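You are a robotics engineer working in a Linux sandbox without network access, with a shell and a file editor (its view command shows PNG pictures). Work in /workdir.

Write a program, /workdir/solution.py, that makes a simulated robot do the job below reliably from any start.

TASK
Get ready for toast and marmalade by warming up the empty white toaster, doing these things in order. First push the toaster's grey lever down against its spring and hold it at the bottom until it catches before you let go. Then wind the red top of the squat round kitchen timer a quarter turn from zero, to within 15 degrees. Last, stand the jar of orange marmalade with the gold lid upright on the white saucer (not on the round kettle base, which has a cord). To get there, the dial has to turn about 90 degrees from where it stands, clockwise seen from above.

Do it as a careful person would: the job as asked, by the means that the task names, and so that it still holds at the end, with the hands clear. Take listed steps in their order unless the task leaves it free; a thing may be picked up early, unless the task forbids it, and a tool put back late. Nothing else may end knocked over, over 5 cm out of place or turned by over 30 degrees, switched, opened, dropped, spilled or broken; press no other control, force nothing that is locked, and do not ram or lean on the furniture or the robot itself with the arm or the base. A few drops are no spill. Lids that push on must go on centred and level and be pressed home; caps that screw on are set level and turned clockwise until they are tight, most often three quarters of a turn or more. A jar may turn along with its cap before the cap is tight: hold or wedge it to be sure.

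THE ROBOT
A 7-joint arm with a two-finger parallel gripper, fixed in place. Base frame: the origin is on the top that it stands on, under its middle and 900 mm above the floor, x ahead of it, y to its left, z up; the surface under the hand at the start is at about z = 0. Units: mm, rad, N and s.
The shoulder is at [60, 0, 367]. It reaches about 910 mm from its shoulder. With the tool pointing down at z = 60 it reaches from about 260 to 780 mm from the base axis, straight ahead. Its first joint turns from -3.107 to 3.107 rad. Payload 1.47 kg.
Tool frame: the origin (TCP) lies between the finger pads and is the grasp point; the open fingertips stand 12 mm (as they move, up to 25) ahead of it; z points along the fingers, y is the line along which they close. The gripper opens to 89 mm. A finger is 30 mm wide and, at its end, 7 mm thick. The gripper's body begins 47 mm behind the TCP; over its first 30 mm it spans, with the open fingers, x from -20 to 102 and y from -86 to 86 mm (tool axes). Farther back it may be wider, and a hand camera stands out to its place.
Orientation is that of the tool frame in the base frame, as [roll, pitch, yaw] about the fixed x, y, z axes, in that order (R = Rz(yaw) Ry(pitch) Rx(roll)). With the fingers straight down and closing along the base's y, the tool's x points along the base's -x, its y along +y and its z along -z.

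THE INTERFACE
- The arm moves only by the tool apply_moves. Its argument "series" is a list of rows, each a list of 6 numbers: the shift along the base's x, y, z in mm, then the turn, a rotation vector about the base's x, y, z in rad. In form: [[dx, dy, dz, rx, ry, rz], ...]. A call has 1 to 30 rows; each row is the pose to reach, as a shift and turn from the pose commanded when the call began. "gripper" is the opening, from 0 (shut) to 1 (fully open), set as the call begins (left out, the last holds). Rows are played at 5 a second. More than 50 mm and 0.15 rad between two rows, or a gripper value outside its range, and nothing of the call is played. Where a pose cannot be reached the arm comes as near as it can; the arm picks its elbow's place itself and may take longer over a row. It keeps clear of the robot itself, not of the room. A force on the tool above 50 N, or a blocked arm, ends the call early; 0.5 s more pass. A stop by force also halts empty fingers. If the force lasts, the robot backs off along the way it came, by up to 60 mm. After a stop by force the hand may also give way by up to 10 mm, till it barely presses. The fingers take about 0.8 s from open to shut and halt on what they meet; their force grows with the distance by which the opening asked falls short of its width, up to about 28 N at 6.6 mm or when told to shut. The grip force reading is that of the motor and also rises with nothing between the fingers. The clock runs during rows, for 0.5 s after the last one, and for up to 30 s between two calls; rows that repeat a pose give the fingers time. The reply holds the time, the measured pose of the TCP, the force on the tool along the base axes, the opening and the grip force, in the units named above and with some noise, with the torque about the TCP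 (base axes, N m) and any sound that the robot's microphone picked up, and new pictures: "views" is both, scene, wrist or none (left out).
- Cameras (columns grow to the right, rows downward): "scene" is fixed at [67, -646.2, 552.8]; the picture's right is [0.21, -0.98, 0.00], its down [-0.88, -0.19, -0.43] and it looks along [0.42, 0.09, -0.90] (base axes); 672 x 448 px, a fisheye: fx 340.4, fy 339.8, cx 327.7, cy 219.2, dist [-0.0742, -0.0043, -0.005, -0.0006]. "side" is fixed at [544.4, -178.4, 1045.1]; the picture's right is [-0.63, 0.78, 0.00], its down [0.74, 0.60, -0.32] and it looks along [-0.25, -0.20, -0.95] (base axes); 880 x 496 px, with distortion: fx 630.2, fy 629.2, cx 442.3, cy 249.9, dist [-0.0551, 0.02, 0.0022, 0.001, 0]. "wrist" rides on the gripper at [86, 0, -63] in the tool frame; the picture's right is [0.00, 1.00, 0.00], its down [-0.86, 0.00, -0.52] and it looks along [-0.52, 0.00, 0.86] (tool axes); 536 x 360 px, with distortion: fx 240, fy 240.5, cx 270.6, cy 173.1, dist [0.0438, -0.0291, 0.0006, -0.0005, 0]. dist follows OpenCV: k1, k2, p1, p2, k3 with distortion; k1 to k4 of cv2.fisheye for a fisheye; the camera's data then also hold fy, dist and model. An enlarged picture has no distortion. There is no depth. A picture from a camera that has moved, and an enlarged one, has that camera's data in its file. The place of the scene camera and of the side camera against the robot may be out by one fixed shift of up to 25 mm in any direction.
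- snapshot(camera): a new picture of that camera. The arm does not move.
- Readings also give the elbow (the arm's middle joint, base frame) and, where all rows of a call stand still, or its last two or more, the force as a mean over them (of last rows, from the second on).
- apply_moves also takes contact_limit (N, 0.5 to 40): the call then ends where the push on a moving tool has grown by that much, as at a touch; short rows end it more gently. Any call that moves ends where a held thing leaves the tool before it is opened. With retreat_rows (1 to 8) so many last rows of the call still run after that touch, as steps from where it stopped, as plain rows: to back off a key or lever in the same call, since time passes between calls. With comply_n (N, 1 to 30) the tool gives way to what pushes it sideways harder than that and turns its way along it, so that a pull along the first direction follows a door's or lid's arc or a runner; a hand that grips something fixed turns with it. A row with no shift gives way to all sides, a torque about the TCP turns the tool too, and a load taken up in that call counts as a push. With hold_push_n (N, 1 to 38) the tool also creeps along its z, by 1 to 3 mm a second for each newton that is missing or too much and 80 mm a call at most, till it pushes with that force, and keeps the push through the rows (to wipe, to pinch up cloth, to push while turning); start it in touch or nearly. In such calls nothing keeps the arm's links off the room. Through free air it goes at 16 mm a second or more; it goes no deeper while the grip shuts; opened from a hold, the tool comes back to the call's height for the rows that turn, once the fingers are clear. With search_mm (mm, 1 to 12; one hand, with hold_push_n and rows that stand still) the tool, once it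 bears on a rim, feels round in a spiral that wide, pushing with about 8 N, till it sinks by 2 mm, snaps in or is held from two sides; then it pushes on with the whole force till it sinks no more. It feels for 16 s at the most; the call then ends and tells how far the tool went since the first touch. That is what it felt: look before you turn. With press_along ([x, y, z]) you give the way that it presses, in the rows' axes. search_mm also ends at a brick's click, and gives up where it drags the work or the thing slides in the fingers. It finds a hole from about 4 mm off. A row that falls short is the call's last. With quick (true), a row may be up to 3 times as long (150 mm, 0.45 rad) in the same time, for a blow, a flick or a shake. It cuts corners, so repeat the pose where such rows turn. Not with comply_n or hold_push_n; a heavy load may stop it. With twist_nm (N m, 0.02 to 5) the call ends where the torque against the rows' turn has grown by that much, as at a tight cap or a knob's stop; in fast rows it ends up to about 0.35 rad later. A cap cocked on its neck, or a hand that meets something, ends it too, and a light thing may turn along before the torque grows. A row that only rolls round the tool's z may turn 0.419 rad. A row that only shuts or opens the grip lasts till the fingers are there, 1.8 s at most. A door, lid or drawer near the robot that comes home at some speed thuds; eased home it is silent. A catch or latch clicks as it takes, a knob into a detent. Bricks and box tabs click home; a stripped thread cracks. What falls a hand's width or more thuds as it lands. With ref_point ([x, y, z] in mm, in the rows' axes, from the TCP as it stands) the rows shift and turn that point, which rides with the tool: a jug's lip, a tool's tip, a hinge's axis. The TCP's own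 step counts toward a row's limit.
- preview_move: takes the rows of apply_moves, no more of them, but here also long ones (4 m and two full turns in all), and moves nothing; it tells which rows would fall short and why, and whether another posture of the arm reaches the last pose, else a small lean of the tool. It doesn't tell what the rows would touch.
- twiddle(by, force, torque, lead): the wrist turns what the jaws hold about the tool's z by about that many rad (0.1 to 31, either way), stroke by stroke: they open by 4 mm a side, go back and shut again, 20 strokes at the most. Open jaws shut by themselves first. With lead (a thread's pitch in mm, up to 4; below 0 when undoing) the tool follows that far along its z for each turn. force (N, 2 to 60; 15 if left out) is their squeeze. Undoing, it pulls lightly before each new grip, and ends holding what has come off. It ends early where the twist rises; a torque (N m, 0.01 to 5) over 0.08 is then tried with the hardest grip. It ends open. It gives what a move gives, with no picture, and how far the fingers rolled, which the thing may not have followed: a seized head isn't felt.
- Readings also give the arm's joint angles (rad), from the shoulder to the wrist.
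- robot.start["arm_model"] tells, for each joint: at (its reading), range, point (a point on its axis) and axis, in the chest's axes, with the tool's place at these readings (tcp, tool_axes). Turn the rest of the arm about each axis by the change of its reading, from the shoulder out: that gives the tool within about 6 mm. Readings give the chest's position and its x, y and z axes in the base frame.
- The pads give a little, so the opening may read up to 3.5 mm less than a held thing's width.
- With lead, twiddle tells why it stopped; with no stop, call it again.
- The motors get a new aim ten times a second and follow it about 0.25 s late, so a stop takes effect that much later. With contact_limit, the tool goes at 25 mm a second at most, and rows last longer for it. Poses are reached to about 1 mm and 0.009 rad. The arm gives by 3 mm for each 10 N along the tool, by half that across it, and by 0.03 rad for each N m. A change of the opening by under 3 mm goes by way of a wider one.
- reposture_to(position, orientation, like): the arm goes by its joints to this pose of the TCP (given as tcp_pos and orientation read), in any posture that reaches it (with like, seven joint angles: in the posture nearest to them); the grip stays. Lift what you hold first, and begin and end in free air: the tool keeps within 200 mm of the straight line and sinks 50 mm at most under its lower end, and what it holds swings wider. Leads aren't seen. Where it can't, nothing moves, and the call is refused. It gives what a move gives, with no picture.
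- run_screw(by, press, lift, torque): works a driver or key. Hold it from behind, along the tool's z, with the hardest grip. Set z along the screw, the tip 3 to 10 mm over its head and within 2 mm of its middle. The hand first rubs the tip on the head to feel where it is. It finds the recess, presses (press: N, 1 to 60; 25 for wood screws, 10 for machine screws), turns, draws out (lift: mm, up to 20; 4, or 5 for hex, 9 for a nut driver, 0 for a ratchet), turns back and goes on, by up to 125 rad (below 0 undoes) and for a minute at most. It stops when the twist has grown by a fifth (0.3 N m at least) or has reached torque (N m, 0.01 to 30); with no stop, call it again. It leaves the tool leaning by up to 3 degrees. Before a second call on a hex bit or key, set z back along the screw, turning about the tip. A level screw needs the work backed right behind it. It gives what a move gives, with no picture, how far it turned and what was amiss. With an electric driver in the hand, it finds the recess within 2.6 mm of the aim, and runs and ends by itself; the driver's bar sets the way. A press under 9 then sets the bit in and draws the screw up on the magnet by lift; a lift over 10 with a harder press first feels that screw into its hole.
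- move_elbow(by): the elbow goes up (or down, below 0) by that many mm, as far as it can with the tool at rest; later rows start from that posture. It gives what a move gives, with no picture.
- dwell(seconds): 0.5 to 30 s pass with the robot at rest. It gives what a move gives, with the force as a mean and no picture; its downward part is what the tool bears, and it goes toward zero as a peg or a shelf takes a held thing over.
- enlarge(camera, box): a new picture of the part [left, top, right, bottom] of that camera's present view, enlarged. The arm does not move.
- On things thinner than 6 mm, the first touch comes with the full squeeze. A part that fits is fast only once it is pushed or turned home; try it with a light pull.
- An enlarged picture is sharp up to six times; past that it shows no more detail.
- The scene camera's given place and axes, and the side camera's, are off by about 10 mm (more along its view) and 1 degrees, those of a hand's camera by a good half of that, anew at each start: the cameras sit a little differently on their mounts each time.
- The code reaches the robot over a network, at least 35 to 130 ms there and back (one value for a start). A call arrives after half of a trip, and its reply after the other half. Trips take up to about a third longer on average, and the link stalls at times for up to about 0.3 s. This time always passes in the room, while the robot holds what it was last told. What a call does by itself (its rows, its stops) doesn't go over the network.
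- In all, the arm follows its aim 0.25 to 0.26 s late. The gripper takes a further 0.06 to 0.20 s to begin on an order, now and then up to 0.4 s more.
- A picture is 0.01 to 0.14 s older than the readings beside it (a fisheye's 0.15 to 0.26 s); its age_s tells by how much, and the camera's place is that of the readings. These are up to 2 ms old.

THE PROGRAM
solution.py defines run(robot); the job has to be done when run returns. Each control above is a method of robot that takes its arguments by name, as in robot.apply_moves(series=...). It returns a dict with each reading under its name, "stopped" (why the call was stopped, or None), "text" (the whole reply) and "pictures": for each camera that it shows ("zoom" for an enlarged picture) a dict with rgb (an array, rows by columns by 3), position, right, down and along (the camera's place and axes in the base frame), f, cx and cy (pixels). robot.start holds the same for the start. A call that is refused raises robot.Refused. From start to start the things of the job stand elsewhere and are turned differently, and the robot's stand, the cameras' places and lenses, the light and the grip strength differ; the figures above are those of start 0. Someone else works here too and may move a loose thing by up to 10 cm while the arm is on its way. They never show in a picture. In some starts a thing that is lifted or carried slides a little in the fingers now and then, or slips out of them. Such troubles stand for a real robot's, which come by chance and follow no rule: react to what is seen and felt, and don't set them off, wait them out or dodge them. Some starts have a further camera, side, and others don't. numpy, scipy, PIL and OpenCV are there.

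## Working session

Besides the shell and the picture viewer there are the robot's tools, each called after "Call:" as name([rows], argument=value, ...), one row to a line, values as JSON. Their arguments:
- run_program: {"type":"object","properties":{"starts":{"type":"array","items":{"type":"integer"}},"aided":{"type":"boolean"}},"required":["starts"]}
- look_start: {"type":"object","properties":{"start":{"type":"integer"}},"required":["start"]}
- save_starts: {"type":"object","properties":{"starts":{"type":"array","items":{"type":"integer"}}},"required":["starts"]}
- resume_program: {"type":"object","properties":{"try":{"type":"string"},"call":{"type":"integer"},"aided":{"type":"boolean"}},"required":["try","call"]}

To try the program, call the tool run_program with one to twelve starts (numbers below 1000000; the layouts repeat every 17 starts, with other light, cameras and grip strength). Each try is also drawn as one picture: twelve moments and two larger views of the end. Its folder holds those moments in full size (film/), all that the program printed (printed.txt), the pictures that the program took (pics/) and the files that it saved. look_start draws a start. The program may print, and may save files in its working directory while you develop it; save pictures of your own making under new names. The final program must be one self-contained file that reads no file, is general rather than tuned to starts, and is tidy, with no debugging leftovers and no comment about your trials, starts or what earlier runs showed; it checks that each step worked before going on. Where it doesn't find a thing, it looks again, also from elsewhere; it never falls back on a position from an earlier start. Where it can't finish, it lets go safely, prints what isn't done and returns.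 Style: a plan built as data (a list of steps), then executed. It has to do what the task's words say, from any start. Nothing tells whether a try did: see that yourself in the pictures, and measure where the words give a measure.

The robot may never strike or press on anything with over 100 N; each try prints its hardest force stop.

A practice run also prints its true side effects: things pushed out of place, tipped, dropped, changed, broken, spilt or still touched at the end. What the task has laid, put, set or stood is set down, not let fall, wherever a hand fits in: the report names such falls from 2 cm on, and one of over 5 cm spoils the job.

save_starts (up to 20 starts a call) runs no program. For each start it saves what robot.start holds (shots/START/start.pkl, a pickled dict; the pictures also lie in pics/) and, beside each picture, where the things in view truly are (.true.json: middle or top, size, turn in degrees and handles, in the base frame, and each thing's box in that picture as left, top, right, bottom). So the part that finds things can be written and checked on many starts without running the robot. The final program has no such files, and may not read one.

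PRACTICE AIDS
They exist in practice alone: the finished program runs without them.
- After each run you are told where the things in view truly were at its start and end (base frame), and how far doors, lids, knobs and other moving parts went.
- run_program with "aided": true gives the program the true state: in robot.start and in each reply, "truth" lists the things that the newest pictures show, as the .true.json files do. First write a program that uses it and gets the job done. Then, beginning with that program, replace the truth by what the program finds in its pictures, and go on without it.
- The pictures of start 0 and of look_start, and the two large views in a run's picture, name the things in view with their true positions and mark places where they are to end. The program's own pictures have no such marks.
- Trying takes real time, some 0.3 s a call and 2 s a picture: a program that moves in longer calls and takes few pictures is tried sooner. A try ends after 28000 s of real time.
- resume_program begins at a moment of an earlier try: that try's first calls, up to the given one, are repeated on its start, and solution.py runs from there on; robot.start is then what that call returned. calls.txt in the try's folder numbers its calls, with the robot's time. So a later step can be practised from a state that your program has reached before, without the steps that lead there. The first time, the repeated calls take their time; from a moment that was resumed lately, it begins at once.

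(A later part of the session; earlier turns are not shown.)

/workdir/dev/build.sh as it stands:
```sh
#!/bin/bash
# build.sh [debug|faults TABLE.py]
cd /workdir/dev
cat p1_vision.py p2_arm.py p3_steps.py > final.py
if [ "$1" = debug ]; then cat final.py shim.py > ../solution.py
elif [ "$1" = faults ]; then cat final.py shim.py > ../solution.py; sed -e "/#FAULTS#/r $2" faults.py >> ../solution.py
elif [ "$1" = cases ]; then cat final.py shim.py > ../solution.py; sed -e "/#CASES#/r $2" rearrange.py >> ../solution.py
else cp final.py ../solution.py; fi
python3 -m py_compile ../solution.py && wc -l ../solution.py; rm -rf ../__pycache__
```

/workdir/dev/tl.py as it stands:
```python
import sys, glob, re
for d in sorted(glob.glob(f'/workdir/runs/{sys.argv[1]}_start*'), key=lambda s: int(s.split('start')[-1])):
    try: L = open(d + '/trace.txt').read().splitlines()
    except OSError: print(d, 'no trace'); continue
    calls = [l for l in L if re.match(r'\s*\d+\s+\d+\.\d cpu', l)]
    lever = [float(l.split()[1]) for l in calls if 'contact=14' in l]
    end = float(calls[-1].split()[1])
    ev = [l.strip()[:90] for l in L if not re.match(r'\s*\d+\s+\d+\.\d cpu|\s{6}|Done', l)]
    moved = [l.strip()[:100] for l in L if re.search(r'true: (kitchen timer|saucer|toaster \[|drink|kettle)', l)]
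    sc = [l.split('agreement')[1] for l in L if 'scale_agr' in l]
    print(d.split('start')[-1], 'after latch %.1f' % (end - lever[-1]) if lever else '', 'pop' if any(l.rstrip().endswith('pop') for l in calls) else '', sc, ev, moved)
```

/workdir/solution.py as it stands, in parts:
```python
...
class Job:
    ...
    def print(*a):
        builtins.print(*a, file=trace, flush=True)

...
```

Call:
run_program(starts=[13,16,15,8], aided=true)

```text
start 13: the program ran to its end; ended at 111 s after 88 calls; force stops 0; side effects: none; picture: runs/017_start13/film.png
truly, at the start (base frame, mm): toaster lever middle [701.0, -428.0, 120.0], slid to -0.0 (shut 0.0, open 58.0); dial middle [243.0, -390.0, 48.0], turned to 0.0 degrees (shut 0.0, open 355.0); orange marmalade jar middle [331.0, -505.0, 52.0], turned 68.0 degrees; saucer middle [537.0, -636.0, 10.0], turned -45.0 degrees; drink bottle cap middle [384.0, -62.0, 195.0], turned -93.0 degrees; lid middle [331.0, -505.0, 100.0], turned 68.0 degrees; drink bottle middle [384.0, -62.0, 102.0], turned -93.0 degrees; kitchen timer middle [243.0, -390.0, 17.0], turned -1.0 degrees; thyme jar lid middle [542.0, -69.0, 130.0], turned -53.0 degrees; cloves jar lid middle [507.0, -23.0, 130.0], turned -53.0 degrees
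truly, at the end (base frame, mm): toaster lever middle [702.0, -428.0, 62.0], slid to 57.7 (shut 0.0, open 58.0); dial middle [244.0, -403.0, 48.0], turned to 89.0 degrees (shut 0.0, open 355.0); orange marmalade jar middle [536.0, -635.0, 57.0], turned -158.0 degrees; saucer middle [537.0, -636.0, 10.0], turned -45.0 degrees; lid middle [536.0, -635.0, 105.0], turned -158.0 degrees; toaster cancel button middle [626.0, -482.0, 52.0], slid to -0.0 (shut 0.0, open 4.0); browning dial middle [607.0, -422.0, 52.0], turned to 0.0 degrees (shut 0.0, open 270.0); kettle base middle [504.0, -394.0, 12.0], turned -83.0 degrees; toaster middle [742.0, -417.0, 89.0], turned -75.0 degrees; kitchen timer middle [244.0, -403.0, 17.0], turned -10.0 degrees; toaster cord middle [850.0, -326.0, 161.0]; kettle cord middle [688.0, -202.0, 96.0]
truly, parts that move: toaster lever slides from 0 (shut) to 58 (open) mm: -0 at the start, -0 to 57.9 on the way, 57.7 at the end; dial turns from 0 (shut) to 355 (open) degrees: 0 at the start, 0 to 91.2 on the way, 89 at the end; browning dial turns from 0 (shut) to 270 (open) degrees: 0 at the start, 0 to 0 on the way, 0 at the end; toaster cancel button slides from 0 (shut) to 4 (open) mm: -0 at the start, -0 to -0 on the way, -0 at the end

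start 16: the program ran to its end; ended at 143 s after 97 calls; force stops 0; side effects: timer was pushed out of place; picture: runs/017_start16/film.png
truly, at the start (base frame, mm): toaster lever middle [737.0, -463.0, 120.0], slid to -0.0 (shut 0.0, open 58.0); dial middle [291.0, -361.0, 48.0], turned to 0.0 degrees (shut 0.0, open 355.0); orange marmalade jar middle [408.0, -591.0, 52.0], turned 124.0 degrees; saucer middle [573.0, -672.0, 10.0], turned -45.0 degrees; drink bottle cap middle [419.0, -97.0, 195.0], turned -93.0 degrees; drink bottle middle [419.0, -97.0, 102.0], turned -93.0 degrees; kitchen timer middle [291.0, -361.0, 17.0], turned 56.0 degrees; thyme jar lid middle [577.0, -105.0, 130.0], turned -53.0 degrees; lid middle [408.0, -590.0, 100.0], turned 124.0 degrees; cloves jar lid middle [542.0, -58.0, 130.0], turned -53.0 degrees
truly, at the end (base frame, mm): toaster lever middle [737.0, -464.0, 62.0], slid to 57.7 (shut 0.0, open 58.0); dial middle [372.0, -541.0, 48.0], turned to 87.6 degrees (shut 0.0, open 355.0); orange marmalade jar middle [574.0, -672.0, 57.0], turned 170.0 degrees; saucer middle [573.0, -672.0, 10.0], turned -45.0 degrees; lid middle [574.0, -672.0, 105.0], turned 170.0 degrees; toaster cancel button middle [661.0, -517.0, 52.0], slid to -0.0 (shut 0.0, open 4.0); browning dial middle [642.0, -458.0, 52.0], turned to 0.0 degrees (shut 0.0, open 270.0); kitchen timer middle [372.0, -541.0, 17.0], turned -144.0 degrees; kettle base middle [540.0, -429.0, 12.0], turned -83.0 degrees; toaster middle [778.0, -453.0, 89.0], turned -75.0 degrees; toaster cord middle [886.0, -362.0, 161.0]; kettle cord middle [723.0, -237.0, 96.0]
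truly, parts that move: toaster lever slides from 0 (shut) to 58 (open) mm: -0 at the start, -0 to 58 on the way, 57.7 at the end; dial turns from 0 (shut) to 355 (open) degrees: 0 at the start, 0 to 89.9 on the way, 87.6 at the end; toaster cancel button slides from 0 (shut) to 4 (open) mm: -0 at the start, -0 to -0 on the way, -0 at the end; browning dial turns from 0 (shut) to 270 (open) degrees: 0 at the start, 0 to 0 on the way, 0 at the end

start 15: the program ran to its end; ended at 136 s after 96 calls; force stops 0; side effects: timer was pushed out of place; picture: runs/017_start15/film.png
truly, at the start (base frame, mm): toaster lever middle [701.0, -428.0, 120.0], slid to -0.0 (shut 0.0, open 58.0); dial middle [192.0, -327.0, 48.0], turned to 0.0 degrees (shut 0.0, open 355.0); orange marmalade jar middle [383.0, -563.0, 52.0], turned -129.0 degrees; saucer middle [537.0, -636.0, 10.0], turned -45.0 degrees; kitchen timer middle [192.0, -327.0, 17.0], turned -29.0 degrees; lid middle [383.0, -563.0, 100.0], turned -129.0 degrees
truly, at the end (base frame, mm): toaster lever middle [702.0, -428.0, 62.0], slid to 57.7 (shut 0.0, open 58.0); dial middle [398.0, -589.0, 48.0], turned to 89.2 degrees (shut 0.0, open 355.0); orange marmalade jar middle [538.0, -635.0, 57.0], turned -80.0 degrees; saucer middle [537.0, -636.0, 10.0], turned -45.0 degrees; lid middle [538.0, -635.0, 105.0], turned -80.0 degrees; kitchen timer middle [398.0, -589.0, 18.0], turned -72.0 degrees; toaster cancel button middle [626.0, -482.0, 52.0], slid to -0.0 (shut 0.0, open 4.0); browning dial middle [607.0, -422.0, 52.0], turned to 0.0 degrees (shut 0.0, open 270.0); kettle base middle [504.0, -394.0, 12.0], turned -83.0 degrees; toaster middle [742.0, -417.0, 89.0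], turned -75.0 degrees; toaster cord middle [850.0, -326.0, 161.0]
truly, parts that move: toaster lever slides from 0 (shut) to 58 (open) mm: -0 at the start, -0 to 58 on the way, 57.7 at the end; dial turns from 0 (shut) to 355 (open) degrees: 0 at the start, 0 to 91.5 on the way, 89.2 at the end; toaster cancel button slides from 0 (shut) to 4 (open) mm: -0 at the start, -0 to -0 on the way, -0 at the end; browning dial turns from 0 (shut) to 270 (open) degrees: 0 at the start, 0 to 0 on the way, 0 at the end

start 8: the program ran to its end; ended at 140 s after 96 calls; force stops 0; side effects: timer was pushed out of place; picture: runs/017_start8/film.png
truly, at the start (base frame, mm): toaster lever middle [702.0, -428.0, 120.0], slid to -0.0 (shut 0.0, open 58.0); dial middle [253.0, -374.0, 48.0], turned to 0.0 degrees (shut 0.0, open 355.0); orange marmalade jar middle [403.0, -558.0, 52.0], turned -45.0 degrees; saucer middle [538.0, -636.0, 10.0], turned -45.0 degrees; lid middle [403.0, -558.0, 100.0], turned -45.0 degrees; kitchen timer middle [253.0, -374.0, 17.0], turned -59.0 degrees
truly, at the end (base frame, mm): toaster lever middle [702.0, -428.0, 62.0], slid to 57.7 (shut 0.0, open 58.0); dial middle [398.0, -549.0, 48.0], turned to 83.6 degrees (shut 0.0, open 355.0); orange marmalade jar middle [538.0, -633.0, 57.0], turned -67.0 degrees; saucer middle [538.0, -636.0, 10.0], turned -45.0 degrees; lid middle [538.0, -633.0, 105.0], turned -67.0 degrees; toaster cancel button middle [626.0, -481.0, 52.0], slid to -0.0 (shut 0.0, open 4.0); kitchen timer middle [398.0, -549.0, 17.0], turned 125.0 degrees; browning dial middle [607.0, -422.0, 52.0], turned to 0.0 degrees (shut 0.0, open 270.0); kettle base middle [504.0, -394.0,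 12.0], turned -83.0 degrees; toaster middle [742.0, -417.0, 89.0], turned -75.0 degrees; toaster cord middle [851.0, -326.0, 161.0]; kettle cord middle [688.0, -202.0, 96.0]
truly, parts that move: toaster lever slides from 0 (shut) to 58 (open) mm: -0 at the start, -0 to 58 on the way, 57.7 at the end; dial turns from 0 (shut) to 355 (open) degrees: 0 at the start, 0 to 86 on the way, 83.6 at the end; toaster cancel button slides from 0 (shut) to 4 (open) mm: -0 at the start, -0 to -0 on the way, -0 at the end; browning dial turns from 0 (shut) to 270 (open) degrees: 0 at the start, 0 to 0 on the way, 0 at the end
```

```bash
cd /workdir/runs && python3 ../dev/tl.py 017; for s in 13 15; do echo "== $s"; awk '/Done: push/{p=1} p' 017_start$s/trace.txt | cut -c1-170 | head -42; done
```

```text
8 after latch 33.8  [' (86, 0.9, 0.23)'] [] ['true: kitchen timer [400.0, -543.0, 17.0] -> [398.0, -549.0, 17.0] yaw 132.0 125.0 tilt 0']
13 after latch 30.3  [' (91, 0.9, 0.17)'] [] ['true: kitchen timer [244.0, -392.0, 17.0] -> [244.0, -403.0, 17.0] yaw -2.0 -10.0 tilt 0']
15 after latch 35.0  [' (90, 0.77, 0.06)'] [] []
16 after latch 34.1  [' (89, 0.81, 0.28)'] [] []
== 13
Done: push the toaster's lever down until it catches.
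 47  85.0 cpu 0.0 repos  [242, -391, 195]  F [-0.1, 1.2, -0.1] w 0.3 [-1.2, 0.1, 0.0, 2.4, -0.0, 0.7, -0.7]  
      see jar MISSED 
      see timer [243.5, -391.1, 0.0] [0.5, -1.1]
 49  86.3 cpu 0.0 apply3 gripper=1.0 [243, -389, 85] err 3.7 F [-0.6, -0.9, 0.0] w 88.6 [-1.2, 0.4, 0.0, 2.4, -0.0, 0.4, -0.7]  
      see jar MISSED 
      see timer [242.8, -390.9, 0.0] [-0.2, -0.9]
 51  87.9 cpu 0.0 apply5 contact=6.0 [245, -394, 63] err 4.5 F [-0.3, 0.3, 0.8] w 88.6 [-1.2, 0.4, 0.0, 2.4, -0.0, 0.3, -0.7]  
 52  91.1 cpu 0.0 apply11 gripper=0.0 [243, -395, 63] err 5.6 F [-3.3, 3.0, 13.7] w 61.8 [-0.8, 0.5, -0.3, 2.4, 0.4, 0.4, 0.6]  
      true: dial 91.2
 53  93.7 cpu 0.0 apply6 gripper=1.0 [244, -393, 172] err 3.6 F [-0.4, 0.6, 0.5] w 88.6 [-0.6, 0.2, -0.5, 2.4, 0.1, 0.6, 0.8]  
      see timer [243.7, -393.7, 0.0] [-0.3, -1.7]
      see timer [243.9, -393.1, 0.0] [-0.1, -1.1]
      index_azimuth (268.2194939221314, 0.28)
      scale_agreement (91, 0.9, 0.17)
Done: wind the timer a quarter turn.
 56  96.1 cpu 0.0 apply8  [198, -246, 193] err 2.5 F [-0.5, 0.6, -0.2] w 88.6 [-0.5, -0.4, -0.1, 3.0, -1.3, 0.9, 2.5]  
      see timer [243.9, -394.9, 0.0] [-0.1, -2.9]
      see saucer MISSED 
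      see jar [189.0, -277.0, 0.0] [0.0, -1.0]
 58  97.1 cpu 0.1 apply2 gripper=1.0 [200, -248, 147] err 1.3 F [0.8, -0.4, -0.1] w 88.6 [-0.5, -0.1, -0.1, 3.0, -1.5, 0.9, 2.7]  
      see timer [243.7, -394.7, 0.0] [-0.3, -2.7]
      see saucer MISSED 
      see jar [189.0, -276.6, 0.0] [0.0, -0.6]
 60  98.8 cpu 0.0 apply4  [192, -269, 71] err 1.3 F [-0.3, 0.7, 0.0] w 88.6 [-1.3, 0.4, 0.6, 2.8, -1.9, 1.1, 3.1]  
 61 100.4 cpu 0.0 apply1 gripper=0.0 [192, -269, 71] err 0.6 F [0.1, 0.1, -0.0] w 69.8 [-1.3, 0.4, 0.6, 2.8, -1.9, 1.1, 3.1]  
      find_jar_near [189.6, -277.0, -2.2]
      see saucer MISSED 
 63 104.0 cpu 0.1 apply14  [447, -530, 108] err 1.9 F [0.0, -0.6, -1.8] w 69.8 [-1.3, 0.8, 0.4, 1.8, -2.4, 0.4, 2.3]  
      true: orange marmalade jar [189.0, -276.0, 52.0] -> [450.0, -537.0, 89.0] yaw 145.0 -170.0 tilt 0
      true: kitchen timer [244.0, -392.0, 17.0] -> [244.0, -403.0, 17.0] yaw -2.0 -10.0 tilt 0
      find_jar_near [450.1, -538.0, 35.2]
      see saucer [537.0, -636.5, 0.0] [-0.0, -0.5]
 65 105.4 cpu 0.1 apply3  [508, -604, 106] err 1.6 F [-0.1, 0.6, -1.5] w 69.8 [-1.2, 1.1, 0.3, 1.3, -2.3, 0.1, 2.0]  
      true: orange marmalade jar [449.0, -537.0, 89.0] -> [512.0, -610.0, 86.0] yaw -170.0 -158.0 tilt 0
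      find_jar_near [512.4, -610.8, 32.8]
      see saucer MISSED 
 67 106.6 cpu 0.0 apply2  [532, -630, 108] err 0.9 F [-0.5, 0.9, -2.7] w 69.8 [-1.1, 1.2, 0.1, 1.1, -1.7, -0.1, 1.6]  
      true: orange marmalade jar [512.0, -610.0, 86.0] -> [536.0, -636.0, 88.0] yaw -158.0 -157.0 tilt 0
      find_jar_near [536.5, -637.4, 35.7]
      see saucer MISSED 
 69 109.0 cpu 0.0 apply10 contact=3.0 [532, -629, 76] err 16.2 F [0.9, 0.3, 0.0] w 69.8 [-1.1, 1.3, 0.1, 1.0, -1.9, -0.1, 1.7] stopped in row 9: the force on the tool cha
== 15
Done: push the toaster's lever down until it catches.
 45 105.1 cpu 0.0 repos  [399, -589, 195]  F [0.7, 0.1, -1.4] w 0.0 [-1.0, 0.9, -0.0, 1.1, 0.0, 1.1, -0.9]  
      see jar MISSED 
      see timer [397.5, -587.6, 0.0] [1.5, 0.4]
 47 106.6 cpu 0.0 apply3 gripper=1.0 [397, -588, 87] err 1.6 F [-1.1, 0.2, -0.2] w 88.8 [-1.0, 1.0, -0.0, 1.2, 0.0, 0.9, -0.9]  
      see jar MISSED 
      see timer [396.5, -587.8, 0.0] [0.5, 0.2]
 49 108.6 cpu 0.0 apply6 contact=6.0 [396, -587, 62] err 2.1 F [-0.1, -0.5, 0.0] w 88.8 [-1.0, 1.1, -0.0, 1.2, 0.0, 0.9, -0.9]  
 50 112.0 cpu 0.0 apply11 gripper=0.0 [399, -588, 61] err 5.8 F [0.8, 1.1, 5.8] w 61.5 [-0.9, 1.1, -0.3, 1.2, 0.3, 0.9, 0.6]  
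      true: dial 91.5
 51 114.7 cpu 0.0 apply6 gripper=1.0 [370, -571, 169] err 7.2 F [0.7, 0.7, 0.1] w 88.4 [-0.8, 0.8, -0.4, 1.4, 0.3, 1.0, 0.7]  
      see timer [400.5, -588.9, 0.0] [2.5, 0.1]
      see timer [400.3, -588.4, 0.0] [2.3, 0.6]
      index_azimuth (196.77096991892722, 0.33)
      scale_agreement (90, 0.77, 0.06)
Done: wind the timer a quarter turn.
 54 119.5 cpu 0.0 apply17  [257, -223, 196] err 1.9 F [0.4, -0.5, -0.4] w 88.4 [-1.7, -0.5, 0.4, 3.0, 1.5, 1.0, -2.4]  
      see timer MISSED 
      see saucer MISSED 
      see jar [283.2, -219.3, 0.0] [1.2, 0.7]
 56 120.9 cpu 0.1 apply2 gripper=1.0 [251, -216, 146] err 1.4 F [0.0, 0.5, -0.1] w 88.4 [-1.7, -0.2, 0.5, 3.0, 1.7, 0.9, -2.7]  
      see timer MISSED 
      see saucer MISSED 
      see jar [282.6, -219.2, 0.0] [0.6, 0.8]
 58 122.7 cpu 0.1 apply4  [275, -219, 72] err 0.7 F [-1.2, 0.4, 0.6] w 88.4 [-0.7, 0.3, -0.5, 2.8, 2.0, 1.0, -3.1]  
 59 124.5 cpu 0.0 apply1 gripper=0.0 [275, -218, 72] err 0.1 F [-0.1, -0.1, 0.2] w 71.6 [-0.7, 0.3, -0.5, 2.8, 2.0, 1.0, -3.1]  
      find_jar_near [282.9, -219.1, -1.1]
      see saucer MISSED 
 61 128.1 cpu 0.1 apply14  [468, -525, 107] err 0.9 F [-0.6, 0.1, -1.9] w 71.6 [-0.5, 0.8, -0.4, 1.8, 2.4, 0.4, -2.3]  
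      true: orange marmalade jar [282.0, -219.0, 52.0] -> [473.0, -530.0, 86.0] yaw -34.0 -71.0 tilt 0
      find_jar_near [474.0, -529.3, 34.3]
      see saucer [538.7, -635.3, 0.0] [1.7, 0.7]
 63 129.6 cpu 0.0 apply3  [514, -600, 107] err 1.3 F [-0.5, -0.3, -2.1] w 71.6 [-0.7, 1.1, -0.2, 1.2, 2.3, 0.0, -2.0]  
      true: orange marmalade jar [473.0, -530.0, 86.0] -> [519.0, -605.0, 86.0] yaw -71.0 -82.0 tilt 0
      find_jar_near [520.6, -604.7, 34.2]
      see saucer MISSED 
 65 131.0 cpu 0.0 apply2  [533, -630, 107] err 1.0 F [-0.3, -0.5, -2.2] w 71.6 [-0.8, 1.2, 0.0, 1.1, 1.7, -0.1, -1.6]  
      true: orange marmalade jar [519.0, -605.0, 86.0] -> [538.0, -636.0, 86.0] yaw -82.0 -82.0 tilt 0
      find_jar_near [539.1, -635.3, 34.0]
      see saucer MISSED 
 67 133.5 cpu 0.0 apply10 contact=3.0 [534, -630, 79] err 17.8 F [0.1, -0.1, -0.9] w 71.6 [-0.8, 1.3, -0.0, 1.0, 1.8, -0.1, -1.7] stopped in row 8: the force on the tool 
      true: orange marmalade jar [538.0, -636.0, 86.0] -> [538.0, -636.0, 57.0] yaw -82.0 -80.0 tilt 0
```

```bash
cd /workdir/dev && ./build.sh && awk 'length>120{print FILENAME": "FNR}' ../solution.py; python3 -m pyflakes ../solution.py 2>&1 | head; python3 - <<'EOF'
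import re,ast
s=open('/workdir/solution.py').read()
t=ast.parse(s)
names=set()
for n in ast.walk(t):
    if isinstance(n,(ast.FunctionDef,ast.ClassDef)): names.add(n.name)
    elif isinstance(n,ast.Name) and isinstance(n.ctx,ast.Store): names.add(n.id)
    elif isinstance(n,ast.Attribute) and isinstance(n.ctx,ast.Store): names.add(n.attr)
print([n for n in names if len(re.findall(r'\b%s\b'%n,s))<2])
EOF
sed -n '/step: learn the timer/,/step: latch the lever/p' p3_steps.py; grep -n -i "start [0-9]\|trial\|debug\|layout\|truth\|open(" ../solution.py
```

```text
1098 ../solution.py
python3.13: No module named pyflakes
['run']
# ---------------------------------------------------------------- step: learn the timer's scale

def side_pose(job, roll, start):
    """The pose that has the hand's camera over that side of the timer. From a start over the timer that
    takes only a roll, unless the arm needs the hand turned about the camera to reach there."""
    over = Pose(at_height(job.places["timer"], DIAL_VIEW_Z), start.heading)
    straight = (start if start.is_near(over, 8.0, 2.0) else over).rolled_to(roll)

    def askew(angle):
        pose = straight.turned(angle)
        return pose.shifted(straight.carries(CAMERA) - pose.carries(CAMERA))

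    def cost(angle):
        return abs(angle) + 3 * job.crowding([askew(angle)]) + 10 * out_of_reach(askew(angle), spare=10.0)

    return askew(min((angle for angle in range(-60, 61, 10) if abs(roll + angle) <= MAX_ROLL), key=cost))


def read_side(job):
    """The side of the timer under the hand, unrolled; None if the timer doesn't show."""
    view = job.arm.look()
    job.views.append(view)
    if not job.track(view, "timer"):
        return None
    close = job.arm.zoom(view, job.places["timer"] + 42 * UP, 48.0)
    return unroll_timer(close, job.places["timer"]) if job.track(close, "timer", reach=10.0) else None


def learn_scale(job):
    arm, rolls = job.arm, range(150, -151, -60)
    job.approach("timer", lambda job: [side_pose(job, rolls[0], arm.pose)] * 2, watch=["jar"])
    sides, first_place = [], job.places["timer"]
    for roll in rolls:
        if sides:
            arm.move(side_pose(job, roll, arm.pose))
        sides.append(read_side(job))
        if sides[-1] is None or apart(first_place, job.places["timer"]) > 20:
            raise Trouble("the timer is no longer under the hand")
    inks, facings, marks = map(np.array, zip(*sides))
    weights = facings[:, None, :] ** 6 + 1e-9
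    job.index, job.index_seen_at = index_azimuth(marks.max(axis=0)), job.places["timer"]
    if job.index is not None:
        job.scale = np.roll((inks * weights).sum(axis=0) / weights.sum(axis=0), -round(job.index), axis=1)
    job.calibrate()


def check_scale(job):
    if job.scale is None:
        raise Trouble("the timer's index mark is not to be seen")


# ---------------------------------------------------------------- step: latch the lever
```

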